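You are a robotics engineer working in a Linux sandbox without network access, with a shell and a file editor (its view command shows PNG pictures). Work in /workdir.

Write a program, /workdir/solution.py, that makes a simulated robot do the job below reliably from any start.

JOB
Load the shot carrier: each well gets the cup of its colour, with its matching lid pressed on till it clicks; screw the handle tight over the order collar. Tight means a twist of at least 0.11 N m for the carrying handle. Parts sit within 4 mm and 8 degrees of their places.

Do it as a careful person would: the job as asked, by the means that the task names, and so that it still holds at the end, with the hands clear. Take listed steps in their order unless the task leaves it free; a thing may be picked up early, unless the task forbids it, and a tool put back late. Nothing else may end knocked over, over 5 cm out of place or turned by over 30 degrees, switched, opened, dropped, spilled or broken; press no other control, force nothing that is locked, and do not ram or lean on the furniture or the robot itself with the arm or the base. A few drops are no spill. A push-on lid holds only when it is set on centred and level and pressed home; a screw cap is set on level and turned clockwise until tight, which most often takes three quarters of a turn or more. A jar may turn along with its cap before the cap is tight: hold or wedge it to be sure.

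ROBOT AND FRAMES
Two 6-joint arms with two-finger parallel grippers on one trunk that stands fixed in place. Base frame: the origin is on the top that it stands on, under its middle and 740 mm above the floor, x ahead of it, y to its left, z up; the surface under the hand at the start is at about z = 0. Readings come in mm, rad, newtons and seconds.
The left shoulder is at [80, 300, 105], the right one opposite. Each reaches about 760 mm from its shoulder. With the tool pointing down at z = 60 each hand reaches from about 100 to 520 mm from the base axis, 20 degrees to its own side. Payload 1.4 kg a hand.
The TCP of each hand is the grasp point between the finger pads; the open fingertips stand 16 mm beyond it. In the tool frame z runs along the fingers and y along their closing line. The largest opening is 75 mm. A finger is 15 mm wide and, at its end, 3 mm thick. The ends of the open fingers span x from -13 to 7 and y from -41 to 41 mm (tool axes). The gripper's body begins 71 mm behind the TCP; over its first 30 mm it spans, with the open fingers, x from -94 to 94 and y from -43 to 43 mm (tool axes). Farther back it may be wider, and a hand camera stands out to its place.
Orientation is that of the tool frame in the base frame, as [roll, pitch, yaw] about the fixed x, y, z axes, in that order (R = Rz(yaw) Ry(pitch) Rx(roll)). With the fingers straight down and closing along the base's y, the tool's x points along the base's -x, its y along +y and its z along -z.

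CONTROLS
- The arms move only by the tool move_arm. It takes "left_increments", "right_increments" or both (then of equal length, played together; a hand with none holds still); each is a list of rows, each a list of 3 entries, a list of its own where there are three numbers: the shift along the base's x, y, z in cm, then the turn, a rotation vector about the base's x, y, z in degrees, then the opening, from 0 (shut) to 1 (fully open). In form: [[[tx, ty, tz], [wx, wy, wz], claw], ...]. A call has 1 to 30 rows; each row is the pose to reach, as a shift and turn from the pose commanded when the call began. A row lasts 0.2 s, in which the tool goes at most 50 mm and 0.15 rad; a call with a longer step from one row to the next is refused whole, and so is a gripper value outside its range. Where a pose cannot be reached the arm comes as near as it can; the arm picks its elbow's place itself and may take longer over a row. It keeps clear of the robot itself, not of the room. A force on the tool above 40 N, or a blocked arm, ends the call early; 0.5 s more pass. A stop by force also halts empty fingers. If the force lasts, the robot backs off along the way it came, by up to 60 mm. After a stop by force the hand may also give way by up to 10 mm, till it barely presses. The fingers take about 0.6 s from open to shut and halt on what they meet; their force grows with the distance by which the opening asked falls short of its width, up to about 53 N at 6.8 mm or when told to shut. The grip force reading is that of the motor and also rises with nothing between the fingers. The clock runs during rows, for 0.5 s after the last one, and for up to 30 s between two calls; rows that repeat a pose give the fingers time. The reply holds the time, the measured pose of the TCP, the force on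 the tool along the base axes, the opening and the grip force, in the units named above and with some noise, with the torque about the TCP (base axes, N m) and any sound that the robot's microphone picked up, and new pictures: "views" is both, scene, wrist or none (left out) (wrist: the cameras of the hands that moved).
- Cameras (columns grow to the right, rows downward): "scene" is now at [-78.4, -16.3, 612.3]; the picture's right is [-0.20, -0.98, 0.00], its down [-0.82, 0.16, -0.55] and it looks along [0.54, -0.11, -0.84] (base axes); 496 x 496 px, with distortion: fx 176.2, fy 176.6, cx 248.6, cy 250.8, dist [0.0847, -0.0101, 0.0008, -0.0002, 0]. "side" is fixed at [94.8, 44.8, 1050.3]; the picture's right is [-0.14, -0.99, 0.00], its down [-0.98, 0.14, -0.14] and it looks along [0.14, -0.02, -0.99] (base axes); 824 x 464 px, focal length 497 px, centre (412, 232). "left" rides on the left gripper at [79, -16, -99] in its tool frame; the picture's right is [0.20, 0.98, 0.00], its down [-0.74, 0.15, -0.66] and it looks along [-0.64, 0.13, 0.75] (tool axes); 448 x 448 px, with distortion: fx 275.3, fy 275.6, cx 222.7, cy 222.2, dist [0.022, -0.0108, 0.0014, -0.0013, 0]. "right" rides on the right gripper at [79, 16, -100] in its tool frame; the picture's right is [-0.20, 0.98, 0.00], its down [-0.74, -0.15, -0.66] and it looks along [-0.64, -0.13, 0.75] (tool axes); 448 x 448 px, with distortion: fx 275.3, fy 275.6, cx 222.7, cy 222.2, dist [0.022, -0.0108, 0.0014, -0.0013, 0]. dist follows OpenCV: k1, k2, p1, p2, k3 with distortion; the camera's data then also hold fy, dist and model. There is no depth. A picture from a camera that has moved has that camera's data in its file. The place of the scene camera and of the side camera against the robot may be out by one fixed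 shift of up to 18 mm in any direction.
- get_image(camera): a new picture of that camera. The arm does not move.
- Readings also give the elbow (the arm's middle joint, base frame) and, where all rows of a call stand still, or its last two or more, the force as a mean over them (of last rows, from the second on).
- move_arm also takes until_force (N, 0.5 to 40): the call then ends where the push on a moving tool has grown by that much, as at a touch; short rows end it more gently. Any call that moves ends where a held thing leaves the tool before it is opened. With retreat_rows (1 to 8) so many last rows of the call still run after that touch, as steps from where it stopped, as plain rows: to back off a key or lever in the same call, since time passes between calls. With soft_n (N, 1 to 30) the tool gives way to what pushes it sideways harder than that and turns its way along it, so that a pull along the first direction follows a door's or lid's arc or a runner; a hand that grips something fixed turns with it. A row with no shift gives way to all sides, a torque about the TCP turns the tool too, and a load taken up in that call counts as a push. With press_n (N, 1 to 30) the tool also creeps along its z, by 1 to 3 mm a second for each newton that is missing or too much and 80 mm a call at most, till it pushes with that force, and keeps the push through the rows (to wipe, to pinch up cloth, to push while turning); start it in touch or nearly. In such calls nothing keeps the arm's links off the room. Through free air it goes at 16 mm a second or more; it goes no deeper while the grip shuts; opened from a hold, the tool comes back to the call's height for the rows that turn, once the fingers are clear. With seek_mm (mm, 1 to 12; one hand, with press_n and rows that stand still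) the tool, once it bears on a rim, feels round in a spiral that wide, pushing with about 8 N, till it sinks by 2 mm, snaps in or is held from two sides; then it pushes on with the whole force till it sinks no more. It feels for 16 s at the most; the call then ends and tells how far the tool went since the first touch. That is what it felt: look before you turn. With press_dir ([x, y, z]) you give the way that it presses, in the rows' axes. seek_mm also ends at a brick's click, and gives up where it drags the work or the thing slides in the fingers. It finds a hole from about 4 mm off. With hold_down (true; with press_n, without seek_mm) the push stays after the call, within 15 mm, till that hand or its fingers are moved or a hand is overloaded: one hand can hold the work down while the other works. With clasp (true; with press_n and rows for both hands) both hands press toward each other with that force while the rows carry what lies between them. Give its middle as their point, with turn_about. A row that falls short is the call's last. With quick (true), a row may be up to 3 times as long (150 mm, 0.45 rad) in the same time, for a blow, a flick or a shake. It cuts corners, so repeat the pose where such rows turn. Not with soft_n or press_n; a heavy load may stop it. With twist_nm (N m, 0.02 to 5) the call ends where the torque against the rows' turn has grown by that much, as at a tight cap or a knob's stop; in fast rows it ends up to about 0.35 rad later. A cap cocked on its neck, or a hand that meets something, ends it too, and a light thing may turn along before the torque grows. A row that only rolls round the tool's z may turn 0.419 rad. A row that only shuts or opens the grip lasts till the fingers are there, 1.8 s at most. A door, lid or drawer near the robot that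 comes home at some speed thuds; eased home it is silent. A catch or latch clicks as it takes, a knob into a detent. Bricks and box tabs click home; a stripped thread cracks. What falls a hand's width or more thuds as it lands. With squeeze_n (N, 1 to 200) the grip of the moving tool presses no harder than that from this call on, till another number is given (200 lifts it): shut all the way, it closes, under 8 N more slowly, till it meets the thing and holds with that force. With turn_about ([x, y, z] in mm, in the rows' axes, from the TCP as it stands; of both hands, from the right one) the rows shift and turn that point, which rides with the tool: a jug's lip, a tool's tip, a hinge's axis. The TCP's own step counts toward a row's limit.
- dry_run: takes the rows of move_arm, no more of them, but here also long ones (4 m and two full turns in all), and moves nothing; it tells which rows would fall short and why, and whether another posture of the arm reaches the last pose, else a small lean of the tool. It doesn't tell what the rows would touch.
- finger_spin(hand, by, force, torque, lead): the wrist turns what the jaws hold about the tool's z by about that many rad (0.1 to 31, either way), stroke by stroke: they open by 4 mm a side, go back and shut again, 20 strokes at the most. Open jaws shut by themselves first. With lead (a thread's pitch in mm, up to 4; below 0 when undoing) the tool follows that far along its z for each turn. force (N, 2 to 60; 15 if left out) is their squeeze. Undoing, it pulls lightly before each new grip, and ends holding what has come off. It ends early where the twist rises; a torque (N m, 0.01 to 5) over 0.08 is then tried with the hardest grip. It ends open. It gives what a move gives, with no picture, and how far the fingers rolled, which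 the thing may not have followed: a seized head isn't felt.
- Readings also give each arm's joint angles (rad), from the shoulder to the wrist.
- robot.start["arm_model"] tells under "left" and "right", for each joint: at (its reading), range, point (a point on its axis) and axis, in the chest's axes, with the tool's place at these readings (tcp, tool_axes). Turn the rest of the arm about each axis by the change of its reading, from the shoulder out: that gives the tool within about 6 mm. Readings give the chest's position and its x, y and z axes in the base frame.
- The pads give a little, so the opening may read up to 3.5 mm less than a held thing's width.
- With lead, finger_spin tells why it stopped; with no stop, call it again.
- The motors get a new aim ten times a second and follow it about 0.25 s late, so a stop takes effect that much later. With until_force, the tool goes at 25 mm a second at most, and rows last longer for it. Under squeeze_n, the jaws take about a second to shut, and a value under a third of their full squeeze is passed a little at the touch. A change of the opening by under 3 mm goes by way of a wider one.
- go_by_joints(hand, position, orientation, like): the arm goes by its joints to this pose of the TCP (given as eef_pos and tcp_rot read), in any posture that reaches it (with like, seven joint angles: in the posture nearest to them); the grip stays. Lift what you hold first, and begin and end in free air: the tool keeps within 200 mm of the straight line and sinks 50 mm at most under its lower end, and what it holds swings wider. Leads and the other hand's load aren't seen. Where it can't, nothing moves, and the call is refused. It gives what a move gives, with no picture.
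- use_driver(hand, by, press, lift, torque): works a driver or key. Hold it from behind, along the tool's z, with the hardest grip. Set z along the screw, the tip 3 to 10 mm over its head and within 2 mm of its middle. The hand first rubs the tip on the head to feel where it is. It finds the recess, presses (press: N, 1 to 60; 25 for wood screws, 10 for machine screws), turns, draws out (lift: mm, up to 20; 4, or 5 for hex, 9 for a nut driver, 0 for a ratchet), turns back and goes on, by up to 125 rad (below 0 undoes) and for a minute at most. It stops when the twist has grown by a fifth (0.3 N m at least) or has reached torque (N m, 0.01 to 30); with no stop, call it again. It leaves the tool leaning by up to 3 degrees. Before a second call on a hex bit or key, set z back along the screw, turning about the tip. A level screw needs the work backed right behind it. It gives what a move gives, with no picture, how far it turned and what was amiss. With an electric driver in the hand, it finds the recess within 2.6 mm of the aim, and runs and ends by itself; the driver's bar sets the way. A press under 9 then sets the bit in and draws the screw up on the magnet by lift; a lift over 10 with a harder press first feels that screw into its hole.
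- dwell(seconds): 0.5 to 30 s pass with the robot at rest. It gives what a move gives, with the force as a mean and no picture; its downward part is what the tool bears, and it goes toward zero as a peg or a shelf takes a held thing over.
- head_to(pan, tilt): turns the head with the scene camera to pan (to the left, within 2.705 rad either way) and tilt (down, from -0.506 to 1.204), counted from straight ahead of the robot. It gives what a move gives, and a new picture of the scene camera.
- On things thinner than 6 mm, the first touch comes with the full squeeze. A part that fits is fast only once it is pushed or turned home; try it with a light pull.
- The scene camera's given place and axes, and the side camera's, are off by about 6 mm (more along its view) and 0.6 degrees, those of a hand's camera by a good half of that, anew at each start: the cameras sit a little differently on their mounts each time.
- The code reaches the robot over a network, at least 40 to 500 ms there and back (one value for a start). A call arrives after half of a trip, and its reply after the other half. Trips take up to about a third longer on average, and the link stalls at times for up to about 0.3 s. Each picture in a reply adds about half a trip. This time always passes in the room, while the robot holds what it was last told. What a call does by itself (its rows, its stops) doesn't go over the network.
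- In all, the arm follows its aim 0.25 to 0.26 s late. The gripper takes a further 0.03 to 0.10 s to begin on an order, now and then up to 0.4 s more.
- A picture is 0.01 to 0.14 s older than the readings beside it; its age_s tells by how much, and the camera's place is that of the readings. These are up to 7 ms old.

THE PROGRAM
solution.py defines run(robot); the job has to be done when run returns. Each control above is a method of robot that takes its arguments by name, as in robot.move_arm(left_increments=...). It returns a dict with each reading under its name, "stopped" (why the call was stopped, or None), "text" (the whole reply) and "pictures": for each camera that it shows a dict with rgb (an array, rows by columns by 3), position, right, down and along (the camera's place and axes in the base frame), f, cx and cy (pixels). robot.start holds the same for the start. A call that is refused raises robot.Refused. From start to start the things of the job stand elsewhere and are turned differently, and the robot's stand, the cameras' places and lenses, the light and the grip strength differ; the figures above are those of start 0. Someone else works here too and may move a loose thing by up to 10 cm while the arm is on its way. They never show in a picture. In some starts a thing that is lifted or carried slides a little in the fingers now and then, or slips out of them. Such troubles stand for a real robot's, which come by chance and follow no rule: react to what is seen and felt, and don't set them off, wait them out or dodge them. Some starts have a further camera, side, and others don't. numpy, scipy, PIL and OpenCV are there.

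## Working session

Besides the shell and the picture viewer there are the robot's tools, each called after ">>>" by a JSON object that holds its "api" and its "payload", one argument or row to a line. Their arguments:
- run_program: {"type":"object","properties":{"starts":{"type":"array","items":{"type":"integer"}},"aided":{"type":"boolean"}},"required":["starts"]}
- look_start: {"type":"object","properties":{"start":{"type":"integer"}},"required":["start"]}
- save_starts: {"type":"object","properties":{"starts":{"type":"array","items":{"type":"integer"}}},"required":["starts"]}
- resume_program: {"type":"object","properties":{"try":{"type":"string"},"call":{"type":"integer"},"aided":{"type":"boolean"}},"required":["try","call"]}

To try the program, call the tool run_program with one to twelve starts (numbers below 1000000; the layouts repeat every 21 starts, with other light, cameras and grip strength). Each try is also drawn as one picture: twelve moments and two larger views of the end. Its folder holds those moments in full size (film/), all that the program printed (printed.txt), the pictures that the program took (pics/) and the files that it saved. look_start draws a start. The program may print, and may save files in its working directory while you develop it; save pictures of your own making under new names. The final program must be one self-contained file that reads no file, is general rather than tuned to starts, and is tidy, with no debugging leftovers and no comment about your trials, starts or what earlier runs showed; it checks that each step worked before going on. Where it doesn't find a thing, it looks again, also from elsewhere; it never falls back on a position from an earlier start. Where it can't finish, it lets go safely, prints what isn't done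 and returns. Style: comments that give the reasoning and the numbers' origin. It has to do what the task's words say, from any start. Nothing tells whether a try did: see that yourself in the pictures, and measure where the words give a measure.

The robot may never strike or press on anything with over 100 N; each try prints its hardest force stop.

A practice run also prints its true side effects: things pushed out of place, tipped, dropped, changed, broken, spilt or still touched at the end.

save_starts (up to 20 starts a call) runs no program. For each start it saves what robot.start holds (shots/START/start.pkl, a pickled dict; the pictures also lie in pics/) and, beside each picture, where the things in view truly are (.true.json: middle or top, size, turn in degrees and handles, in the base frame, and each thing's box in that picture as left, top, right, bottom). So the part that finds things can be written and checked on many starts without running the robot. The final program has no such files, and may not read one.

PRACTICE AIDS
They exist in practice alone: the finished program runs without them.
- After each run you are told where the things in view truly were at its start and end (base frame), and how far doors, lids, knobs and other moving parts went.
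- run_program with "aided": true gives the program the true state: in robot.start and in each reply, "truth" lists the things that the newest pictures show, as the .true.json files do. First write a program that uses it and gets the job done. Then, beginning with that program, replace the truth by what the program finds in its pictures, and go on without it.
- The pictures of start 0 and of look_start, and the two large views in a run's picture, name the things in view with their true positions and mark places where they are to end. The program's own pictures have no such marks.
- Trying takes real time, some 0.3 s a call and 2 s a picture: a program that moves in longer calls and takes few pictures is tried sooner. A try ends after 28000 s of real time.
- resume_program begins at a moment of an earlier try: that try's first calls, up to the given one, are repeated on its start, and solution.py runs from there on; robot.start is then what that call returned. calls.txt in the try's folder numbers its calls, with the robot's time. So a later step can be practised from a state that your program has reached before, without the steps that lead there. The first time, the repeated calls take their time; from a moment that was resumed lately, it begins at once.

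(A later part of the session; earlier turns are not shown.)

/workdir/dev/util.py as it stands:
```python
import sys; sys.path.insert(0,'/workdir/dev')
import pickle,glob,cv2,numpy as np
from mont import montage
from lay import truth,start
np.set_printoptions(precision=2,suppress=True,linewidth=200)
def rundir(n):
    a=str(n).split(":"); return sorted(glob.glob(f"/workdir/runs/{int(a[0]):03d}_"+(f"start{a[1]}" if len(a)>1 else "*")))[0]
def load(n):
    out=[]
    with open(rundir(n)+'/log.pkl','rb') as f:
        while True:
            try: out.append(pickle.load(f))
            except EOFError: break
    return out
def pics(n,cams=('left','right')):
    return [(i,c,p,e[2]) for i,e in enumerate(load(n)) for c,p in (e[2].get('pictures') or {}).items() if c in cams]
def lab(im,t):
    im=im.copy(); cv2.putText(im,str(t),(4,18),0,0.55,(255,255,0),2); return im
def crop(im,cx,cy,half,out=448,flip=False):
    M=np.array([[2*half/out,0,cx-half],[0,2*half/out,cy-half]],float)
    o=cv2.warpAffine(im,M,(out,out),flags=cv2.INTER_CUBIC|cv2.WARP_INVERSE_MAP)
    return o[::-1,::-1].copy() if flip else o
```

```bash
cd /workdir; cat src/d_vision.py src/e_arm.py
```

```text
# ---------------------------------------------------------------------------- pictures

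TABLE_RGB = np.float32([180, 145, 115])  # every picture is balanced so that the table has this colour


def ramp(value, low, high):
    return np.clip((value - low) / (high - low), 0, 1)


def likeness(rgb, stuff):
    """How much balanced colours look like a stuff, from 0 to 1."""
    r, g, b = (rgb[..., k] + 8 for k in range(3))
    warm, mellow = np.log(r / g), np.log(g / b)  # both about 0.22 on the table, 0.3 in its shadows
    if stuff == "red":
        return ramp(warm - 0.5 * np.abs(mellow), 0.25, 0.6)
    if stuff == "green":
        return ramp(-warm, 0.0, 0.4) * ramp(mellow, -0.05, 0.15)
    if stuff == "yellow":
        return ramp(mellow - warm, 0.12, 0.55) * ramp(warm, -0.2, -0.05)
    if stuff == "blue":
        return ramp(-mellow, 0.12, 0.45)
    if stuff == "white":
        return ramp(warm + mellow, 0.36, 0.18) * ramp(b, 100, 150)
    if stuff == "table":
        return ramp(np.hypot(warm - 0.24, mellow - 0.26), 0.22, 0.12) * ramp(g, 45, 70)
    if stuff == "paper":
        return ramp(b, 110, 170) * ramp(warm, 0.19, 0.12)
    # Black plastic turns grey under a lamp, but never as warm as the table's shadows.
    return ramp(np.maximum(r, g) + 130 * np.clip(np.abs(warm + mellow), 0, 0.4), 170, 110)


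def sample(image, pixels):
    pixels = np.asarray(pixels, np.float32)
    return cv2.remap(image, pixels[..., 0], pixels[..., 1], cv2.INTER_LINEAR, borderMode=cv2.BORDER_REPLICATE)


def frame_mask(image):
    return np.pad(np.zeros(np.subtract(image.shape[:2], 6), np.float32), 3, constant_values=1)


class View:
    """A colour-balanced picture, its camera, and a mask of what the robot hides in it."""

    def __init__(self, picture):
        rgb = np.asarray(picture["rgb"], np.float32)
        r, g, b = (rgb[::3, ::3, k] + 1 for k in range(3))
        table = (r / g > 1.08) & (r / g < 1.45) & (b / g > 0.68) & (b / g < 0.92) & (r / b > 1.24) & (g > 60)
        if table.sum() > 500:
            rgb = rgb * TABLE_RGB / np.percentile(rgb[::3, ::3][table], 65, axis=0).astype(np.float32)
        self.rgb = rgb
        axes = np.column_stack([picture["right"], picture["down"], picture["along"]])
        self.pose = Pose(picture["position"], Rotation.from_matrix(axes).as_matrix())
        self.focal = np.array([picture["f"], picture.get("fy", picture["f"])])
        self.middle = np.array([picture["cx"], picture["cy"]]) - 0.5
        self.lens = np.array(picture.get("dist", np.zeros(5)), float)
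        self.hidden = frame_mask(rgb)
        self.maps = {}

    def unmasked(self):
        view = copy.copy(self)
        view.hidden = frame_mask(self.rgb)
        return view

    def like(self, stuff):
        if stuff not in self.maps:
            self.maps[stuff] = likeness(self.rgb, stuff).astype(np.float32)
        return self.maps[stuff]

    def distort(self, x, y):
        k1, k2, p1, p2, k3 = self.lens
        r = x * x + y * y
        gain = 1 + r * (k1 + r * (k2 + r * k3))
        return x * gain + 2 * p1 * x * y + p2 * (r + 2 * x * x), y * gain + p1 * (r + 2 * y * y) + 2 * p2 * x * y

    def project(self, points):
        local = (np.asarray(points, float) - self.pose.p) @ self.pose.R
        # Clipped outside the picture, where the lens polynomial would fold back into it.
        flat = np.clip(local[..., :2] / np.maximum(local[..., 2:], 1e-3), -1.7, 1.7)
        return np.stack(self.distort(flat[..., 0], flat[..., 1]), -1) * self.focal + self.middle

    def rays(self, pixels):
        seen = (np.asarray(pixels, float) - self.middle) / self.focal
        flat = seen.copy()
        for _ in range(6):
            flat += seen - np.stack(self.distort(flat[..., 0], flat[..., 1]), -1)
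        return unit(np.concatenate([flat, np.ones_like(flat[..., :1])], -1)) @ self.pose.R.T

    def on_level(self, pixels, z):
        rays = self.rays(pixels)
        return self.pose.p + rays * ((z - self.pose.p[2]) / np.minimum(rays[..., 2], -1e-3))[..., None]

    def hide(self, points):
        """Mask the convex body with these corners, and three pixels round it."""
        ahead = (np.asarray(points) - self.pose.p) @ self.pose.R[:, 2] > 1
        if ahead.any():
            hull = cv2.convexHull(self.project(points)[ahead].round().astype(np.int32))
            cv2.fillConvexPoly(self.hidden, hull, 1.0)
            cv2.polylines(self.hidden, [hull], True, 1.0, 6)


# ---------------------------------------------------------------------------- outline fitting

Fit = namedtuple("Fit", "pose share count")  # share and count of the outline's points that lie on an edge


def first_hit(solids, eye, rays):
    """For each ray the stuff that it meets first ("" for none)."""
    nearest, stuff = np.full(len(rays), np.inf), np.full(len(rays), "", "U8")
    flat = np.maximum(rays[:, 0] ** 2 + rays[:, 1] ** 2, 1e-12)
    rise = np.where(np.abs(rays[:, 2]) < 1e-9, 1e-9, rays[:, 2])
    for s in solids:
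        offset = eye[:2] - [s.x, s.y]
        closest = -(rays[:, :2] @ offset) / flat
        miss = offset @ offset / flat - closest ** 2
        outer, inner = (np.sqrt(np.maximum(r * r / flat - miss, 0)) for r in (s.radius, s.bore))
        ends = np.sort([(s.bottom - eye[2]) / rise, (s.top - eye[2]) / rise], axis=0)
        enter, leave = np.maximum(ends[0], closest - outer), np.minimum(ends[1], closest + outer)
        enter = np.where(np.abs(enter - closest) < inner, closest + inner, enter)
        hit = (enter < leave) & (enter > 0) & (enter < nearest)
        nearest[hit], stuff[hit] = enter[hit], s.stuff
    return stuff


def outline(view, solids, pose):
    """The visible borders between stuffs: model points, their pixels, outward normals and stuffs."""
    eye = pose.inverse()(view.pose.p)
    points, tangents, stuffs = [], [], []
    for s in solids:
        if s.stuff in ("plain", "murky"):
            continue
        lines = [circle(r, z, int(20 + 1.6 * r)) for r in (s.radius, s.bore) if r
                 for z in ([s.top, s.bottom] if s.top - s.bottom > 0.1 else [s.top])]
        along = [unit(np.cross(UP, line)) for line in lines]
        dx, dy = eye[:2] - [s.x, s.y]
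        if np.hypot(dx, dy) > s.radius:
            heights = np.arange(s.bottom + 2, s.top - 1, 2.5)[:, None]
            for side in (-1, 1):
                angle = np.arctan2(dy, dx) + side * np.arccos(s.radius / np.hypot(dx, dy))
                lines.append(s.radius * heading(angle) + heights * UP)
                along.append(np.ones_like(heights) * UP)
        points.append(np.vstack(lines) + [s.x, s.y, 0])
        tangents += along
        stuffs += [s.stuff] * len(points[-1])
    points, stuffs = np.vstack(points), np.array(stuffs)
    pixels = view.project(pose(points))
    normals = unit((view.project(pose(points + 0.2 * np.vstack(tangents))) - pixels)[:, ::-1] * [-1, 1])
    far_a, a, b, far_b = (first_hit(solids, eye, view.rays(pixels + step * normals) @ pose.R)
                          for step in (-2.2, -0.4, 0.4, 2.2))
    keep = (a != b) & (a == far_a) & (b == far_b) & ((a == stuffs) | (b == stuffs)) & (a != "murky") & (b != "murky")
    keep &= sample(view.hidden, pixels[None])[0] < 0.01
    normals[b == stuffs] *= -1
    return points[keep], pixels[keep], normals[keep], stuffs[keep]


def find_edges(view, pixels, normals, stuffs, reach):
    """Search up to `reach` pixels along each normal for the place where its stuff ends."""
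    def across(centres, steps):
        return sample(view.rgb, centres[:, None] + steps[:, None] * normals[:, None])

    steps = np.arange(-reach - 1.5, reach + 1.6, 0.5)
    colours = across(pixels, steps)
    inner = (colours[:, :-6] + colours[:, 1:-5]) / 2
    outer = (colours[:, 6:] + colours[:, 5:-1]) / 2
    contrast = np.log((inner + 15) / (outer + 15))
    drop = np.minimum(norm(contrast) + 3 * norm(contrast - contrast.mean(-1, keepdims=True)), 2.5)
    for stuff in set(stuffs) - {"shiny"}:
        rows = stuffs == stuff
        fall = likeness(inner[rows], stuff) - likeness(outer[rows], stuff)
        if stuff in ("white", "black"):
            fall += contrast[rows][..., 2] if stuff == "white" else -contrast[rows][..., 0]
        drop[rows] *= ramp(fall, 0, 0.4)
    steps = steps[3:-3]
    best = (drop * (1 - 0.5 * (steps / reach) ** 2)).argmax(1)
    edges = pixels + steps[best, None] * normals
    # The edge lies where the colour is half way; in linear light, or bright things would look too large.
    for _ in range(2):
        light = across(edges, np.arange(-2.5, 2.6, 0.5)) ** 2
        light -= 0.6 * light.mean(-1, keepdims=True)
        inner, outer = light[:, :2].mean(1, keepdims=True), light[:, -2:].mean(1, keepdims=True)
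        inside = ((light[:, 2:-2] - outer) * (inner - outer)).sum(-1) / (((inner - outer) ** 2).sum(-1) + 1)
        edges += np.clip((inside.sum(1) - 3.5) / 2, -0.7, 0.7)[:, None] * normals
    return edges, drop[np.arange(len(best)), best] > 0.2


def fit_outline(view, solids, guess, shift_sd, turn_sd, reaches=(7, 4, 2.5, 2), pivot=(0, 0, 0), start=None):
    """Move a model from `start` until its outline lies on the picture's edges.

    shift_sd and turn_sd tell how far it may be from `guess`, along and about the frame's axes.
    """
    prior = 1 / np.r_[np.ones(3) * shift_sd, np.ones(3) * turn_sd].clip(1e-6) ** 2
    centre = guess(pivot)

    def posed(x):
        turn = rot(x[3:])
        return Pose(centre + x[:3] + turn @ (guess.p - centre), turn @ guess.R)

    x = np.zeros(6) if start is None else np.r_[start(pivot) - centre, rotvec(start.R @ guess.R.T)]
    for reach in reaches:
        points, pixels, normals, stuffs = outline(view, solids, posed(x))
        if len(points) < 10:
            return Fit(guess, 0.0, 0)
        edges, found = find_edges(view, pixels, normals, stuffs, reach)

        def misses(x):
            return ((view.project(posed(x)(points)) - edges) * normals).sum(1)

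        slopes = np.array([(misses(x + 1e-4 * e) - misses(x)) / 1e-4 for e in np.eye(6)]).T
        for scale in (0.6, 0.35, 0.22, 0.22):
            weights = found / (1 + (misses(x) / (scale * reach)) ** 2)
            # Neighbouring edges err together: they count as 30 independent ones, good to 0.3 pixels.
            weighted = slopes.T * weights * min(1, 30 / len(points)) / 0.3 ** 2
            x -= np.linalg.solve(weighted @ slopes + np.diag(prior), weighted @ misses(x) + prior * x)
    matched = found & (np.abs(misses(x)) < 1)
    return Fit(posed(x), matched.mean(), int(matched.sum()))


def best_fit(fits):
    return max(fits, key=lambda fit: fit.share)


# ---------------------------------------------------------------------------- an arm

WIDE = 75.0  # the largest opening
# Corners of a finger as (x, distance from its pad, z) in the tool frame, read off the hand pictures.
FINGER = np.array([[8, 0, 15], [8, 3.5, 15], [-6, 0, 16], [10, 0, -74], [10, 24, -66], [-85, 0, -66]])
FINGER_APEX = np.array([6.0, 1.6, 14.0])
# A shake of about twice the joints' dead band (4 to 7 mrad), mixed so that little of it reaches the tool.
SHAKE = 0.014 * np.array([0.5, 0.6, -1, 1.5, 1, 1])
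STIFFNESS = 1000.0 * np.array([80, 80, 80, 10, 10, 10])  # N mm for each rad that a joint is held from its aim
# How far an arm may be from its readings: six joint offsets, the lean and the shift of its base, its
# reach, and the turn of the camera on its mount.
ERROR_SD = np.r_[[3 * DEG] * 6, [1 * DEG] * 2, 20, 20, 5, 5, [0.35 * DEG] * 3]


class Arm:
    """Moves one arm in the working frame, correcting for what it has learned of its own errors."""

    def __init__(self, robot, hand):
        self.robot, self.hand = robot, hand
        self.error = np.zeros(len(ERROR_SD))
        self.clicks = 0
        self.take(robot.start)
        self.command = self.reading
        self.opening = WIDE
        self.parked = self.joints
        self.mount = self.reading.inverse() * View(robot.start["pictures"][hand]).pose
        self.held = None  # the thing between the fingers
        self.grasp = self.grip = None  # its pose in the tool frame: when it was taken, and as last seen

    def take(self, reply):
        self.reply = reply
        self.reading = Pose(reply[self.hand + "_eef_pos"],
                            Rotation.from_euler("xyz", reply[self.hand + "_tcp_rot"]).as_matrix())
        self.width = reply[self.hand + "_grip_width"]
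        self.clicks += any(sound in str(reply.get("heard")) for sound in ("snap", "click"))
        self.joints = inverse(self.hand, self.reading)  # finer than the joint readings
        if self.joints is None:
            self.joints = np.delete(reply[self.hand + "_joint angles"], 2)

    # What the readings mean

    def pose_at(self, joints, error=None):
        """Where the tool truly is when the joints read so."""
        error = self.error if error is None else error
        pose = forward(self.hand, joints + error[:6])
        foot = arm_base(self.hand) * [1, 1, 0]
        reach = error[11] * heading(-SIDE[self.hand] * joints[0])
        return Pose(foot + error[8:11], rot_y(error[7]) @ rot_x(error[6])) * pose.shifted(reach - foot)

    def joints_for(self, pose):
        """The joint readings that put the tool at a pose; None beyond the arm's length."""
        foot = arm_base(self.hand) * [1, 1, 0]
        base = Pose(foot + self.error[8:11], rot_y(self.error[7]) @ rot_x(self.error[6]))
        local = base.inverse() * pose
        reach = self.error[11] * unit(local(-WRIST_TO_TCP) * [1, 1, 0])
        joints = inverse(self.hand, local.shifted(foot - reach))
        return None if joints is None else joints - self.error[:6]

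    @property
    def pose(self):
        return self.pose_at(self.joints)

    @property
    def base(self):
        return arm_base(self.hand) + self.error[8:11]

    # Moving

    def send(self, path, **options):
        """One move_arm call through a list of joint readings."""
        goals = [forward(self.hand, joints) for joints in path]
        rows = [[((g.p - self.command.p) / 10).tolist(), (rotvec(g.R @ self.command.R.T) / DEG).tolist(),
                 float(self.opening / WIDE)] for g in goals]
        self.take(self.robot.move_arm(**{self.hand + "_increments": rows}, **options))
        trouble = self.reply["stopped"] or next((why for key, why in self.reply.items() if "out of reach" in key), None)
        self.command = self.reading if trouble else goals[-1]
        if trouble:
            raise Failed(f"the {self.hand} arm did not get there: {trouble}")

    def follow(self, path):
        """Go through any number of joint readings, with rows put in where a step is too long for one."""
        rows = [self.aimed_joints()]
        for joints in path:
            step = forward(self.hand, rows[-1]).inverse() * forward(self.hand, joints)
            rows += list(np.linspace(rows[-1], joints, int(max(norm(step.p) / 40, norm(rotvec(step.R)) / 0.12)) + 2)[1:])
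        for part in np.array_split(rows[1:], (len(rows) + 28) // 30):
            self.send(part)

    def reach(self, pose):
        joints = self.joints_for(pose)
        if joint_margin(joints) < 0:
            raise Failed(f"the {self.hand} arm does not reach {pose.p.round()}")
        return joints

    def aimed_joints(self):
        joints = inverse(self.hand, self.command)
        return self.joints if joints is None else joints

    def aim(self):
        """The pose that the motors are now heading for."""
        return self.pose_at(self.aimed_joints())

    def bearing_down(self, pose, force):
        """The aim that pushes the held thing straight down with a force, while its seat holds the tool at pose.

        Merely aiming lower would also push outward with half that force, which tips a cup out of its well.
        """
        joints = self.reach(pose)
        levers = [(self.pose_at(joints + e)(self.grip.p) - self.pose_at(joints - e)(self.grip.p))[2] / 2e-3
                  for e in 1e-3 * np.eye(6)]
        return self.pose_at(joints - force * np.array(levers) / STIFFNESS)

    def glide(self, goal, step=12.0, shake=0.0, calm=0, **options):
        """Go straight to goal, `step` mm a row, shaking on the way and then less and less for `calm` rows."""
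        start = self.aim()
        count = int(max(norm(goal.p - start.p) / step, norm(rotvec(goal.R @ start.R.T)) / 0.06)) + 1
        count = min(count, 30 - calm)
        path = [self.reach(start.toward(goal, (k + 1) / count)) for k in range(count)]
        sizes = [shake] * count + list(np.linspace(shake or 1, 0, calm))
        path += path[-1:] * calm
        self.send([q + SHAKE * size * (-1) ** k for k, (q, size) in enumerate(zip(path, sizes))], **options)

    def settle(self, goal):
        """Come to rest at goal, in free air, to about half a millimetre."""
        self.glide(goal, calm=12)
        log("   settle", self.hand, (self.reading.p - self.command.p).round(1), (1000 * (self.joints - self.aimed_joints())).round())  # DEV
        # Free of friction, what is left between command and reading is sag, and a little chance.
        self.command = self.command.toward(self.reading, 0.6 if norm(self.reading.p - self.command.p) < 2 else 1)

    def stay(self, rows=1, **options):
        row = [[0, 0, 0], [0, 0, 0], float(self.opening / WIDE)]
        self.take(self.robot.move_arm(**{self.hand + "_increments": [row] * rows}, **options))
        return self.reply

    def set_opening(self, opening, **options):
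        self.opening = min(opening, WIDE)
        self.stay(3, **options)

    def is_holding(self):
        """The pads give up to 3.5 mm, and a cup is 3 mm narrower below its rim."""
        return self.held is not None and -8 < self.width - 2 * self.held.radius < 3

    # Seeing

    def look(self, rows=1):
        """A picture by the hand's camera, placed in the working frame, with the gripper masked."""
        view = View(self.stay(rows, views="wrist")["pictures"][self.hand])
        view.joints = self.joints
        view.pose = self.mount
        for side in (-1, 1):
            view.hide((FINGER + [0, self.width / 2, 0]) * [1, side, 1])
        view.hide([[x, y, z] for x in (-90, 0) for y in (-110, 0, 110) for z in (-64, -90)])
        view.pose = self.pose * self.mount
        return view

    def locate_camera(self, views):
        """Find the camera's place on the gripper from where the open fingertips show in its pictures."""
        # The dark fingers stay while the background changes, so a high percentile shows them alone.
        red = np.percentile([view.rgb[..., 0] for view in views], 70, axis=0).astype(np.float32)
        view = copy.copy(views[0])
        view.pose = self.mount
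        tips = np.array([(FINGER_APEX + [0, WIDE / 2, 0]) * [1, side, 1] for side in (-1, 1)])
        seen = []
        for left, top in view.project(tips).astype(int) - 22:
            patch = cv2.resize(red[top:top + 56, left:left + 44], None, fx=4, fy=4, interpolation=cv2.INTER_CUBIC)
            dark = patch < (np.percentile(patch[-40:], 10) + np.median(patch[:120])) / 2
            labels = cv2.connectedComponents(dark.astype(np.uint8))[1]
            rows, columns = np.nonzero(labels == np.bincount(np.r_[0, labels[-1][dark[-1]]]).argmax())
            apex = rows < rows.min() + 10
            seen.append([left + (columns[apex].mean() - 1.5) / 4, top + (rows[apex].mean() - 1.5) / 4])
        across = [np.eye(3) - np.outer(ray, ray) for ray in view.rays(seen)]
        place = np.linalg.solve(sum(across), across[0] @ tips[0] + across[1] @ tips[1])
        if norm(place - self.mount.p) < 10:  # the mounts vary by about 2 mm along each axis
            self.mount = Pose(place, self.mount.R)

    def calibrate(self, sightings):
        """Fit the arm's errors to (joint readings, a landmark's pose, its pose as seen from the camera)."""
        def misses(x):
            error = x * ERROR_SD
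            mount = Pose(R=rot(error[12:] - self.error[12:])) * self.mount
            rows = []
            for joints, landmark, seen in sightings:
                placed = self.pose_at(joints, error) * mount * seen
                rows.append(np.r_[(placed.p - landmark.p) / 0.6, rotvec(placed.R @ landmark.R.T) / (0.25 * DEG)])
            return np.array(rows)

        x = self.error / ERROR_SD
        for tolerance in (np.inf, 6, 3, 3):
            now = misses(x)
            weights = np.repeat(1 / (1 + (norm(now) / tolerance) ** 2 / 6), 6)
            slopes = np.array([(misses(x + 1e-3 * e) - now).ravel() / 1e-3 for e in np.eye(len(x))])
            x = x - np.linalg.solve(slopes * weights @ slopes.T + np.eye(len(x)), slopes * weights @ now.ravel() + x)
        left_over = norm(misses(x))
        self.mount = Pose(R=rot((x * ERROR_SD - self.error)[12:])) * self.mount
        self.error = x * ERROR_SD
        return left_over
```

```bash
cd /workdir; cat src/f_room.py src/h_survey.py
```

```text
# ---------------------------------------------------------------------------- keeping clear

# Radius and height of the upright cylinder that holds each kind of thing.
BULK = {"cup": (25.0, CUP_HEIGHT), "lid": (28.0, LID_HEIGHT), "collar": (13.5, COLLAR_HEIGHT),
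        "handle": (16.0, HANDLE_HEIGHT), "stand": (27.0, 20.0)}
LEAFLET_HALF, LEAFLET_LENGTH, LEAFLET_SLOPE, LEAFLET_TO_WALL = 210.0, 297.0, 63 * DEG, 210.0
# The head's mast with its clamp, and the arms' feet with their plates: x, y, radius, top.
FIXTURES = [(0, 0, 25, 560), (0, 0, 58, 45)] + [(60, side * y, 45, top) for side in (-1, 1)
                                                for y, top in ((230, 12), (300, 60), (370, 12))]


class Thing:
    def __init__(self, kind, colour, place):
        self.kind, self.colour, self.place = kind, colour, np.array(place, float)
        self.name = f"{colour} {kind}" if colour else kind
        self.solids = part_solids(kind, colour)
        self.radius, self.height = BULK[kind]
        self.berth = self.radius + 8 * (kind == "handle")  # the handle topples at a touch
        self.seat = None  # its foot in the carrier's frame, once it is loaded
        self.turned, self.twists = 0.0, [0.0]  # how far it has been screwed on, and the torques felt on the way
        self.fastened = False  # pressed on till it clicked, or screwed tight


@functools.lru_cache(None)
def hand_balls(hand, opening):
    """Balls (x, y, z, radius) in the tool frame that cover fingers, gripper body and camera."""
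    balls = [(x, side * max(20, opening / 2 + 8), -88, 22) for x in (-75, -45, -15) for side in (-1, 0, 1)]
    balls += [(-44, 0, -125, 42), (35, -10 * SIDE[hand], -115, 22), (81, -16 * SIDE[hand], -104, 25)]
    for z, back, thickness in ((13, -8, 4), (5, -14, 5), (-5, -21, 7), (-17, -30, 10), (-30, -40, 14),
                               (-45, -51, 18), (-60, -70, 26)):
        r = thickness / 2
        balls += [(x, side * (opening / 2 + r), z, r) for side in (-1, 1) for x in np.linspace(back + r, 8 - r, 4)]
    return np.array(balls)


def arm_balls(arm, joints, opening, load=None):
    """The same for the whole arm in the working frame; load is a thing and its pose in the tool frame."""
    pose = arm.pose_at(joints)
    ideal, (shoulder, elbow, corner, wrist, hub) = chain(arm.hand, joints + arm.error[:6])
    links = np.vstack([hub, np.linspace(wrist, corner, 6), np.linspace(elbow, shoulder, 6)]) + pose.p - ideal.p
    balls = hand_balls(arm.hand, round(opening))
    balls = [np.c_[pose(balls[:, :3]), balls[:, 3]], np.c_[links, [40, 42, 40, 40, 40, 45, 52, 52, 45, 42, 42, 42, 55]]]
    if load:
        thing, grip = load
        rims = np.vstack([circle(r, z, 8) for r in (0.4 * thing.radius, thing.radius) for z in (0, thing.height / 2)])
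        balls.insert(0, np.c_[(pose * grip)(rims), np.zeros(len(rims))])
    return np.vstack(balls)


class Room:
    """What stands on the table, and the ways of an arm between it."""

    def __init__(self, arms):
        self.arms = arms
        self.things = {}
        self.carrier = None  # its pose
        self.wells = {}
        self.leaflet = None  # pose of the middle of its lower edge, x toward the wall
        self.random = np.random.default_rng(0)

    def fixtures(self):
        return FIXTURES + np.r_[np.mean([arm.error[8:10] for arm in self.arms.values()], axis=0), 0, 0]

    def other(self, arm):
        return next(a for a in self.arms.values() if a is not arm)

    def belongs(self, thing):
        return thing.kind != "stand" and thing.colour in (None, *self.wells)

    def loose_things(self):
        return [t for t in self.things.values() if t.seat is None and all(t is not a.held for a in self.arms.values())]

    def loaded_solids(self, but=None):
        """The carrier with what sits on it; a closed cup only hides what is behind it."""
        loaded = [t for t in self.things.values() if t.seat is not None and t is not but]
        closed = [t.colour for t in loaded if t.kind == "lid"]
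        return carrier_solids(self.wells) + [s._replace(stuff="plain") if t.kind == "cup" and t.colour in closed else s
                                             for t in loaded for s in moved_solids(t.solids, t.seat)]

    def obstacles(self, arm, spare=(), tall=False, later=False):
        """A function that gives the least distance of some balls from everything but the things in spare.

        With tall, the whole table counts as being as high as the handle, wherever that may have been put.
        With later, the other arm counts as parked.
        """
        posts = list(self.fixtures())
        posts += [(*t.place[:2], t.berth, t.place[2] + t.height) for t in self.things.values()
                  if t not in spare and not any(t is a.held for a in self.arms.values())]
        if self.carrier:
            posts += [(*self.carrier([s.x, s.y, 0])[:2], s.radius, s.top) for s in carrier_solids(self.wells)]
        posts = np.array(posts, float)
        other = self.other(arm)
        others = arm_balls(other, other.parked if later else other.joints, WIDE)
        others[:, 3] += 30  # the robot halts its arms about 20 mm from each other

        def gap(balls):
            centres, radii = balls[:-2, :3], balls[:-2, 3]  # the last two are the shoulder, which stays put
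            beside = norm(centres[:, None, :2] - posts[:, :2]) - posts[:, 2]
            above = centres[:, 2:] - posts[:, 3]
            gaps = np.where((beside > 0) & (above > 0), np.hypot(beside, above), np.maximum(beside, above)).min(1)
            gaps = np.minimum(gaps, (cdist(centres, others[:, :3]) - others[:, 3]).min(1))
            gaps[:-11] = np.minimum(gaps[:-11], norm(centres[:-11, :2] - balls[-1, :2]) - 45 + 99 * (centres[:-11, 2] > 200))
            # Fingers and their load are meant to come close to the table; the rest of the arm is not.
            gaps = np.minimum(gaps, centres[:, 2] + (-HANDLE_HEIGHT if tall else 100 * (radii < 20)))
            if self.leaflet:
                x, y, z = self.leaflet.inverse()(centres).T
                sheet = np.max([z * np.cos(LEAFLET_SLOPE) - x * np.sin(LEAFLET_SLOPE), np.abs(y) - LEAFLET_HALF,
                                z - LEAFLET_LENGTH * np.sin(LEAFLET_SLOPE)], axis=0)
                gaps = np.minimum(gaps, np.minimum(sheet, LEAFLET_TO_WALL - x) - 10)
            return (gaps - radii).min()

        return gap

    def route(self, arm, goal, effort=4):
        """Joint readings along a free way to goal; with more effort, narrower ways will do."""
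        load = (arm.held, arm.grip) if arm.held else None
        may_lean = not (arm.held and arm.held.kind == "cup")
        foot = arm_base(arm.hand) * [1, 1, 0]

        # Ways are straight in (bearing, radius, height, yaw from the bearing, tilt).
        def polar(pose):
            (x, y, z), (yaw, tilt) = pose.p - foot, yaw_and_tilt(pose.R)
            return np.array([np.arctan2(y, x), np.hypot(x, y), z, wrap(yaw - np.arctan2(y, x)), tilt])

        def joints_at(point):
            bearing, radius, height, yaw, tilt = point
            return arm.joints_for(Pose(foot + radius * heading(bearing) + height * UP, tool_axes(bearing + yaw, tilt)))

        ends = np.array([polar(arm.aim()), polar(goal)])
        scale = np.array([max(*ends[:, 1], 300), 1, 1, 300, 300])

        def spread(corners, step, ease=False):
            lengths = np.r_[0, np.cumsum(norm(np.diff(corners, axis=0) * scale))]
            shares = np.linspace(0, 1, int(lengths[-1] / step) + 4)
            if ease:
                shares = (1 - np.cos(np.pi * shares)) / 2
            return np.array([np.interp(shares * lengths[-1], lengths, c) for c in np.transpose(corners)]).T

        def leaned(point):
            while may_lean and joint_margin(joints_at(point)) < 0.06 and point[4] < 65 * DEG:
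                point = point + [0, 0, 0, 0, 4 * DEG]
            return point

        def detours(count):
            for height in (0, 100, 125, 150, 175, 200):
                for farthest in (900, 500, 440, 380, 300):
                    yield [leaned(np.array([p[0], min(p[1], farthest), max(height, p[2]), p[3], p[4]])) for p in ends]
            for _ in range(count):
                vias = ends + self.random.normal(size=(2, 5)) * [0.15, 70, 0, 0.4, 0]
                vias[:, 2] = np.maximum(ends[:, 2], self.random.uniform(80, 220, 2))
                lifts = ends + self.random.uniform(0, 50, (2, 1)) * [0, 0, 1, 0, 0]
                yield [leaned(point) for point in (lifts[0], *vias, lifts[1])]

        def is_free(corners, gap, margin, at_ends):
            points = spread(corners, 18)[1:-1]
            for point in points[self.random.permutation(len(points))]:
                joints = joints_at(point)
                # The ends may lie close to things, so the gap need only grow on the way from them.
                needed = min(margin, *(at_ends - 2 + margin / 50 * norm((ends - point)[:, :2] * scale[:2])))
                if joint_margin(joints) < 0.005 or gap(arm_balls(arm, joints, arm.width, load)) < needed:
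                    return False
            return True

        for tall, margin, count in ((True, 22, 0), (False, 35, 40), (False, 20, 200), (False, 8, 400))[:effort]:
            tests = [(gap, margin, np.array([gap(arm_balls(arm, q, arm.width, load)) for q in (arm.joints, arm.reach(goal))]))
                     for gap in [self.obstacles(arm, tall=t) for t in {tall, False}]]
            for vias in detours(count):
                corners = [ends[0], *vias, ends[1]]
                if all(is_free(corners, *test) for test in tests):
                    path = [joints_at(point) for point in spread(corners, 16 if load else 22, ease=True)[1:]]
                    if all(joints is not None for joints in path):
                        return path
        raise Failed(f"no free way for the {arm.hand} arm to {goal.p.round()}")

    def travel(self, arm, goal):
        arm.follow(self.route(arm, goal))


# ---------------------------------------------------------------------------- looking round

SEEN, SURE = 0.5, 0.78  # scores of a part's probes; a clear sight of it gives about 1


class Survey(Room):
    """Fills the room with what the cameras show, and keeps it up to date."""

    def __init__(self, robot):
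        super().__init__({hand: Arm(robot, hand) for hand in SIDE})
        self.robot = robot

    def bearing(self, arm, place):
        x, y, _ = place - arm.base
        return np.arctan2(y, x)

    def go_to_first(self, arm, poses, margin=25):
        """Travel to the first of these poses that is ahead of the mast, within reach and well above everything."""
        gap = self.obstacles(arm, tall=True)
        for pose in poses:
            joints = arm.joints_for(pose)
            if pose.p[0] > 40 and joint_margin(joints) > 0.06 and gap(arm_balls(arm, joints, WIDE)) > margin:
                try:
                    arm.follow(self.route(arm, pose, effort=3))
                except Failed:
                    continue
                return pose
        return None

    def rise(self, arm):
        """Straight up until the fingers are above everything, leaning the hand as far as that takes; then open."""
        height = max([HANDLE_HEIGHT] + [t.place[2] + t.height for t in self.things.values()]) + 50
        for lean in range(0, 50, 5) if arm.pose.p[2] < height - 5 else ():
            pose = Pose([*arm.pose.p[:2], height], arm.pose.R @ rot_y(-lean * DEG))
            if min(joint_margin(arm.joints_for(arm.aim().toward(pose, share))) - 0.1 * share for share in (0.2, 0.5, 1)) > 0:
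                arm.glide(pose)
                break
        if arm.width < WIDE - 2:
            arm.set_opening(WIDE)

    def park(self, arm):
        """Fold the arm up, as far to its own side as the wall lets it."""
        foot = arm_base(arm.hand) * [1, 1, 0]
        poses = [Pose(foot + radius * heading(bearing) + 170 * UP, tool_axes(bearing, 15 * DEG))
                 for bearing in SIDE[arm.hand] * DEG * np.array([30, 15, 0, -15, -30, -45]) for radius in (200, 160)]
        if min(norm(pose.p - arm.pose.p) for pose in poses) > 12:
            self.go_to_first(arm, poses)
        arm.parked = arm.joints

    def hide_robot(self, view, arms):
        for arm in arms:
            hide_arm(view, arm)
        for x, y, radius, top in self.fixtures()[1:]:  # the mast leans away from the table and hides none of it
            hide_solids(view, [Solid("plain", radius + 4, 0, top)], Pose([x, y, 0]))
        return view

    def scene_view(self):
        return self.hide_robot(View(self.robot.get_image(camera="scene")["pictures"]["scene"]), self.arms.values())

    def hand_view(self, arm):
        return self.hide_robot(arm.look(), [self.other(arm)])

    def view_poses(self, arm, place, turn, tilt, height=150):
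        """Poses from which the camera has a place in the clear half of its picture, the nearest to the wish first."""
        for less, more, higher in sorted(itertools.product((0, 0.3, 0.6, 1), range(0, 41, 8), (0, 40, 90)),
                                         key=lambda c: 40 * c[0] + c[1] + c[2] / 3):
            lean = (tilt + more) * DEG
            if lean < 52 * DEG:
                axes = tool_axes(self.bearing(arm, place) + (1 - less) * turn * DEG, lean)
                eye = axes @ arm.mount.p + height * UP + higher * UP
                ray = axes @ rot_y(-21 * DEG) @ UP
                yield Pose(place * [1, 1, 0] - (eye - ray * (eye[2] - DECK) / ray[2]) * [1, 1, 0] + (height + higher) * UP, axes)

    def look_at(self, arm, place, turn=0, tilt=0, height=150):
        """A view of a place, or None if the arm cannot get one."""
        return self.go_to_first(arm, self.view_poses(arm, place, turn, tilt, height)) and self.hand_view(arm)

    def calibrate(self, arm):
        """Look at the carrier in postures that differ in every joint, and fit the arm's errors to that."""
        views, seen = [], []
        solids = carrier_solids(self.wells)
        for turn, tilt in ((0, 12), (45, 0), (50, 28), (0, 34), (-50, 28), (-45, 0), (0, -8)):
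            view = self.look_at(arm, self.carrier.p, turn, tilt)
            if view is None:
                continue
            views.append(view)
            rough = find_carrier(view, self.wells, self.carrier.p)[0]
            fit = fit_outline(view, solids, rough, 30, 5 * DEG, (9, 6, 4, 3, 2, 2))
            log("calibration view", arm.hand, turn, tilt, fit.share, fit.count, (fit.pose.p - self.carrier.p).round(1))  # DEV
            if fit.share > 0.6 and fit.count > 150 and (not seen or norm(fit.pose.p - self.carrier.p) < 25):
                seen.append((view.joints, self.carrier, view.pose.inverse() * fit.pose))
                arm.calibrate(seen)
        if len(seen) < 3:
            return []
        arm.locate_camera(views)
        left_over = arm.calibrate(seen)
        log("calibrated", arm.hand, left_over.round(1), (arm.error / ERROR_SD).round(2))  # DEV
        for view in views:
            view.pose = arm.pose_at(view.joints) * arm.mount
        return views

    def sweep(self, arm):
        """Pictures of the table all round an arm."""
        foot = arm_base(arm.hand) * [1, 1, 0]
        views = []
        for bearing in SIDE[arm.hand] * DEG * np.array([-65, -35, -5, 25]):
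            pose = self.go_to_first(arm, [Pose(foot + radius * heading(bearing) + 180 * UP, tool_axes(bearing, tilt * DEG))
                                          for radius, tilt in ((215, 10), (215, 17), (160, 20))])
            if pose:
                views.append(self.hand_view(arm))
        return views

    def is_open_table(self, places, thing):
        """Which of these places a thing could stand at."""
        x, y, _ = self.leaflet.inverse()(places).T
        free = (x < LEAFLET_TO_WALL) & ((x < 0) | (np.abs(y) > LEAFLET_HALF))
        reach = np.min([norm((places - a.base)[:, :2]) for a in self.arms.values()], axis=0)
        free &= (reach > 90) & (reach < 880)
        free &= (places[:, 0] > -20) & (norm(places - self.carrier.p) > 70 + thing.radius)
        for *middle, radius, _ in self.fixtures():
            free &= norm(places[:, :2] - middle) > radius + 10
        for t in self.things.values():
            if t is not thing:
                free &= norm((places - t.place)[:, :2]) > 0.7 * (t.radius + thing.radius)
        return free

    def hide_known(self, views, but=None):
        """Mask the carrier and the known things, so that they are not taken for the one that is sought."""
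        for view in views:
            hide_solids(view, self.loaded_solids(but), self.carrier)
            for thing in self.loose_things():
                if thing is not but:
                    hide_solids(view, thing.solids, Pose(thing.place))
        return views

    def identify(self, views, wanted):
        """Enter the wanted things that the views show, the surest first; return the scores of all."""
        def search(thing):
            return find_part(views, thing, lambda places: self.is_open_table(places, thing))

        self.hide_known(views)
        found, scores = {t: search(t) for t in wanted}, {}
        while found:
            thing = max(found, key=lambda t: found[t][1])
            thing.place, scores[thing] = found.pop(thing)
            log("found", thing.name, thing.place.round(), round(scores[thing], 2), true_miss(self, thing.name, thing.place))  # DEV
            if scores[thing] > SEEN:
                self.things[thing.name] = thing
                self.hide_known(views)
                found.update({t: search(t) for t in found if t.colour == thing.colour})
        return scores

    def close_views(self, place):
        """Views of a place and 10 cm round it from three sides, by the nearer arm if it can."""
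        views = []
        for arm in sorted(self.arms.values(), key=lambda a: norm(a.base - place)):
            if len(views) < 2:
                self.park(self.other(arm))
                views += filter(None, [self.look_at(arm, place, turn, 0, 180) for turn in (45, 0, -45)])
        return views

    def wide_views(self):
        views = []
        for arm in self.arms.values():
            self.park(self.other(arm))
            views += self.sweep(arm)
            self.park(arm)
        return views + [self.scene_view()]

    def seek(self, thing):
        """Look for a thing round its last place, then all over the table; only a close look counts."""
        def allowed(places):
            return self.is_open_table(places, thing) & np.all([norm(places - p) > 30 for p in refuted], axis=0)

        wide, refuted = [], []
        for _ in range(4):
            close = self.hide_known(self.close_views(thing.place), thing)
            place, score = find_part(close, thing, lambda p: self.is_open_table(p, thing) & (norm(p - thing.place) < 140))
            log("seek", thing.name, len(wide), len(close), place.round(), score, true_miss(self, thing.name, place))  # DEV
            keep("seek", views=close, job=self, name=thing.name)  # DEV
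            if score > SEEN:
                thing.place, self.things[thing.name] = place, thing
                return
            refuted.append(thing.place)
            wide = (wide or self.hide_known(self.wide_views(), thing)) + close
            place, score = find_part(wide, thing, allowed)
            log("seek wide", place.round(), score, true_miss(self, thing.name, place))  # DEV
            if score < SEEN / 2:
                break
            thing.place = place
        thing.place = refuted[0]
        raise Failed(f"the {thing.name} is nowhere to be seen")

    def strays(self, view, target):
        """The loose things that a view shows near the target, away from where they were."""
        def is_stray(thing):
            def allowed(places):
                moved = norm(places - thing.place)
                return (moved > 25) & (moved < 120) & (norm(places - target.place) < 130) & self.is_open_table(places, thing)
            place, score = find_part([view], thing, allowed)
            return score > 0.7 and fit_outline(view, thing.solids, Pose(place), (8, 8, 2), 0).count > 50

        self.hide_known([view])
        return [t for t in self.loose_things() if t is not target and is_stray(t)]

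    def look_round(self):
        for arm in self.arms.values():
            self.rise(arm)
        scene = self.scene_view()
        self.leaflet, _ = find_leaflet([scene])
        self.carrier, self.wells, _ = find_carrier(scene)
        for arm in self.arms.values():
            self.park(arm)
        self.carrier, self.wells, _ = find_carrier(self.scene_view())
        views = []
        for arm in self.arms.values():
            for _ in range(3):
                own = self.calibrate(arm)
                own = own and own + self.sweep(arm)
                self.park(arm)
                scene = self.scene_view()
                carrier = find_carrier(scene, self.wells)[0]
                if own and norm(carrier.p - self.carrier.p) < 12:
                    break
                log("carrier moved", carrier.p, self.carrier.p, len(own))  # DEV
                self.carrier = carrier  # the landmark was moved meanwhile
            else:
                raise Failed(f"the {arm.hand} camera does not see the carrier well")
            views += own
        views.append(scene)
        wanted = [Thing(kind, colour, np.zeros(3)) for kind in ("cup", "lid") for colour in COLOURS]
        wanted += [Thing(kind, None, np.zeros(3)) for kind in ("collar", "handle", "stand")]
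        keep("survey", views=views, job=self)  # DEV
        for thing, score in self.identify(views, wanted).items():
            if score < SURE and self.belongs(thing):
                self.seek(thing)
```

```bash
cd /workdir; cat dev/rec.py dev/lib.py dev/t42.py dev/t43.py dev/o dev/s; ls runs | tail -14; df -h /workdir | tail -1
```

```text
import pickle, time as _time, types as _types, traceback as _tb, builtins as _b
np.set_printoptions(precision=2,suppress=True,linewidth=200)
_R=[None]
class Rec:
    """records every call (development only)"""
    def __init__(s,robot):
        s._r=robot; s.start=robot.start; s.Refused=robot.Refused; s.n=0; s.t=0; s.truth={}; _R[0]=s
        s._f=open('log.pkl','wb'); s._put(('start',{},robot.start,None)); s.tag=None
    def _put(s,x):
        r=dict(x[2])
        if x[0]!='start': r['pictures']={c:{k:(cv2.imencode('.jpg',v,[1,97])[1] if k=='rgb' else v) for k,v in p.items()} for c,p in (r.get('pictures') or {}).items()}
        pickle.dump((x[0],x[1],r,x[3]),s._f); s._f.flush()
    def __getattr__(s,name):
        fn=getattr(s._r,name)
        def call(**kw):
            r=fn(**kw); s.n+=1; s.t=r.get('t',s.t); s._put((name,kw,r,s.tag))
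            for t in r.get('truth') or []: s.truth[t['name']]=t
            odd={k:v for k,v in r.items() if v and not any(w in k for w in ('text','eef_pos','tcp_rot','_force','wrist_torque','grip_width','joint','elbow','chest','head pan','truth','pictures','mean force','stops so far')) and k!='t'}
            if odd: log('   !',name,odd)
            return r
        return call
_out=[None]
def log(*a):
    if _R[0] is None: return _b.print(*a) if __import__('os').environ.get('V') else None
    if _out[0] is None: _out[0]=open('out.txt','w')
    _out[0].write(f'[{_R[0].n} {_R[0].t:.0f}s] '+' '.join(f'{x:.2f}' if isinstance(x,(float,np.floating)) else str(x) for x in a)+'\n'); _out[0].flush()
def _plain(x):
    if isinstance(x,Pose): return ('Pose',x.p,x.R)
    if isinstance(x,View): return ('View',{k:(cv2.imencode('.png',(v*0.6).clip(0,255).round().astype(np.uint8))[1] if k=='rgb' else np.packbits(v>0.5) if k=='hidden' else _plain(v)) for k,v in vars(x).items() if k!='maps'})
    if isinstance(x,(Arm,Thing,Room)): return ('Obj',type(x).__name__,{k:_plain(v) for k,v in vars(x).items() if k!='robot'})
    if isinstance(x,dict): return {k:_plain(v) for k,v in x.items()}
    if isinstance(x,Solid): return ('Solid',tuple(x))
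    if isinstance(x,(list,tuple,set)): return [_plain(v) for v in x]
    return x
def keep(tag,**kw):
    if _R[0] is not None:
        with open('keep.pkl','ab') as f: pickle.dump((tag,_R[0].n,_plain(kw)),f)
def true_rel(name):
    T=_R[0].truth; w=name.split(); k=[n for n in T if all(x in n.split() for x in w)]
    if not k or 'shot carrier' not in T: return None
    t,c=T[k[0]],T['shot carrier']
    return dict(at=t['centre'][:2],z=t['foot_top_z'],tilt=t['tilt'],yaw=t['yaw'],carrier=c['centre'][:2]+[c['yaw']])
def true_miss(job,name,p):
    """true foot minus believed foot, both relative to the carrier; and true tilt"""
    t=_R[0] and true_rel(name)
    if not t: return ''
    c=Pose(t['carrier'][:2]+[0],rot_z(t['carrier'][2]*DEG)); a=np.arctan2(*(job.carrier.R@c.R.T)[1::-1,0]); a=wrap(12*a)/12
    q=job.carrier.p+rot_z(a)@(np.r_[t['at'],t['z'][0]]-c.p)
    return f"T{(q-p).round().astype(int)} t{t['tilt']:.0f}"
def true_screw():
    t=_R[0] and true_rel('handle')
    return f"z{t['z'][0]} t{t['tilt']} y{t['yaw']} c{t['carrier']}" if t else ''
if 'run' in globals():
    _run=run
    def run(robot):
        try: _run(robot)
        except Exception as e: log(_tb.format_exc()); _b.print('CRASH',repr(e))
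import glob
_src=''.join(open(f).read() for f in sorted(glob.glob('/workdir/src/*.py')))
exec(compile(_src,'src','exec'))
import sys; sys.path.insert(0,'/workdir/dev')
from util import load,pics,lab,crop,montage,truth,start,rundir
import pickle
def overlay(view,solids,pose,half=None,out=400,text='',edges=True):
    pts,px,n,st=outline(view,solids,pose)
    if len(px)==0: return lab(np.zeros((out,out,3),np.uint8),text)
    c=(px.max(0)+px.min(0))/2; half=half or max(20,(px.max(0)-px.min(0)).max()/2+10)
    im=crop(view.rgb.clip(0,255).astype(np.uint8),c[0],c[1],half,out)
    e,f=find_edges(view,px,n,st,2)
    for P,col in (((e[f],(255,0,255)),) if edges else ())+((px,(0,255,255)),):
        for x,y in (P-c+half)*out/(2*half): cv2.circle(im,(int(round(x)),int(round(y))),1,col,-1)
    return lab(im[::-1,::-1].copy(),text)
def kindof(name):
    w=name.split()
    return (w[2],w[0]) if len(w)==3 else (w[-1],None)
class Fake:
    def __init__(s,start): s.start=start
    def get_image(s,camera): return s.r
def fakeview(arm,reply):
    arm.robot.r=reply; return arm.look()
def showmask(v):
    im=v.rgb.clip(0,255).astype(np.uint8); cs,_=cv2.findContours((v.hidden>0.5).astype(np.uint8),cv2.RETR_LIST,cv2.CHAIN_APPROX_NONE); cv2.drawContours(im,cs,-1,(0,255,255),1); return im[::-1,::-1].copy()
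exec(open('/workdir/dev/rec.py').read())
def _un(x):
    if isinstance(x,tuple):
        if x[0]=='Pose': return Pose(x[1],x[2])
        if x[0]=='Solid': return Solid(*x[1])
        if x[0]=='View':
            v=View.__new__(View); vars(v).update({k:_un(w) for k,w in x[1].items()}); v.rgb=cv2.imdecode(v.rgb,1).astype(np.float32)/np.float32(0.6); v.hidden=np.unpackbits(v.hidden).reshape(v.rgb.shape[:2]).astype(np.float32); v.maps={}; return v
        if x[0]=='Obj':
            c=globals()[x[1]]; o=c.__new__(c); vars(o).update(_un(x[2])); return o
    if isinstance(x,dict): return {k:_un(v) for k,v in x.items()}
    if isinstance(x,list): return [_un(v) for v in x]
    return x
def kept(run,tags=None,lo=0,hi=1e9):
    out=[]
    with open(rundir(run)+'/keep.pkl','rb') as f:
        while True:
            try: tag,n,kw=pickle.load(f)
            except EOFError: break
            if (tags is None or tag in tags) and lo<=n<=hi: out.append(_types.SimpleNamespace(tag=tag,n=n,**_un(kw)))
    return out
from lib import *
ims=[]
for k in kept('26:22',['grip'],214,226):
    ims.append(overlay(k.view,k.solids,k.pose,half=75,out=380,text=str(k.n)))
montage(ims,4,'../out/m.png')
from lib import *
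def variants(c):
    base=part_solids('cup',c)
    return {'old':base,'clear':[base[0],base[1],base[3]],'clear22':[base[0],base[1]._replace(radius=22.6),base[3]]}
out={}
for run in ['26:%d'%s for s in (22,33,39,56)]+['25:%d'%s for s in (22,30,32,21,23,40,41,26)]+['24:1','19:1']:
    seqs={}
    for k in kept(run,['grip']):
        if 'cup' in k.name: seqs.setdefault(k.name,[]).append(k)
    for name,ks in seqs.items():
        g=ks[0].guess; tilt=yaw_and_tilt(g.R.T)[1]/DEG; line=f'{run:6} {name:11} {tilt:3.0f} n{len(ks)}'
        for v,sol in variants(name.split()[0]).items():
            fs=[]; st=g
            for k in ks:
                f=fit_outline(k.view,sol,g,(2,.5,2),np.array([1,3,1])*DEG,pivot=51*UP,start=st); st=f.pose; fs.append(f)
            P=np.array([g.R.T@(f.pose.p-g.p) for f in fs]); sw=np.array([rotvec(f.pose.R@g.R.T)[1]/DEG for f in fs])
            line+=f' | {min(f.share for f in fs):.2f} {np.mean([f.count for f in fs]):3.0f} x{P[:,0].mean():5.1f}~{P[:,0].std():.1f} sw{sw.mean():5.1f}~{sw.std():.1f}'
            out.setdefault(v,[]).append([min(f.share for f in fs),P[:,0].mean(),P[:,0].std(),sw.mean(),sw.std()])
        if tilt>17: print(line)
for v,a in out.items(): print(v,np.mean(a,0),np.std(a,0))
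#!/bin/bash
# o run[:start] [grep -v pattern]
r=${1%%:*}; s=${1#*:}; [ "$s" = "$1" ] && s='*'
for f in /workdir/runs/$(printf %03d $r)_start$s/out.txt; do echo "== $f"; sed "s/'//g; s/\.0\b//g; s/, carrier: .*//; s/  */ /g; s/\[ /[/g" $f | grep -Ev "${2:-XXXX}"; done
#!/bin/bash
./o $1 | grep -E "==|seek|stray|FAILED|slid|search|moved|relay|DONE|STOPPED|Error|!|found.*T\[[^]]*[0-9]{2}" | grep -v "heard: snap}" | sed 's#/workdir/runs/##' | cut -c1-${3:-130} | head -${2:-90}
026_start39
026_start56
027_start105
027_start106
027_start107
027_start108
027_start109
027_start110
027_start111
027_start112
027_start113
027_start114
027_start115
027_start116
/dev/vda        252G  7.6G   74G  10% /
```

```bash
cd /workdir; grep -n "plan handle" runs/027_start109/printed.txt | head; awk '/plan handle/{f=1} f' runs/027_start109/printed.txt | grep -v settle | cut -c1-190 | head -70
```

```text
(no output)
```

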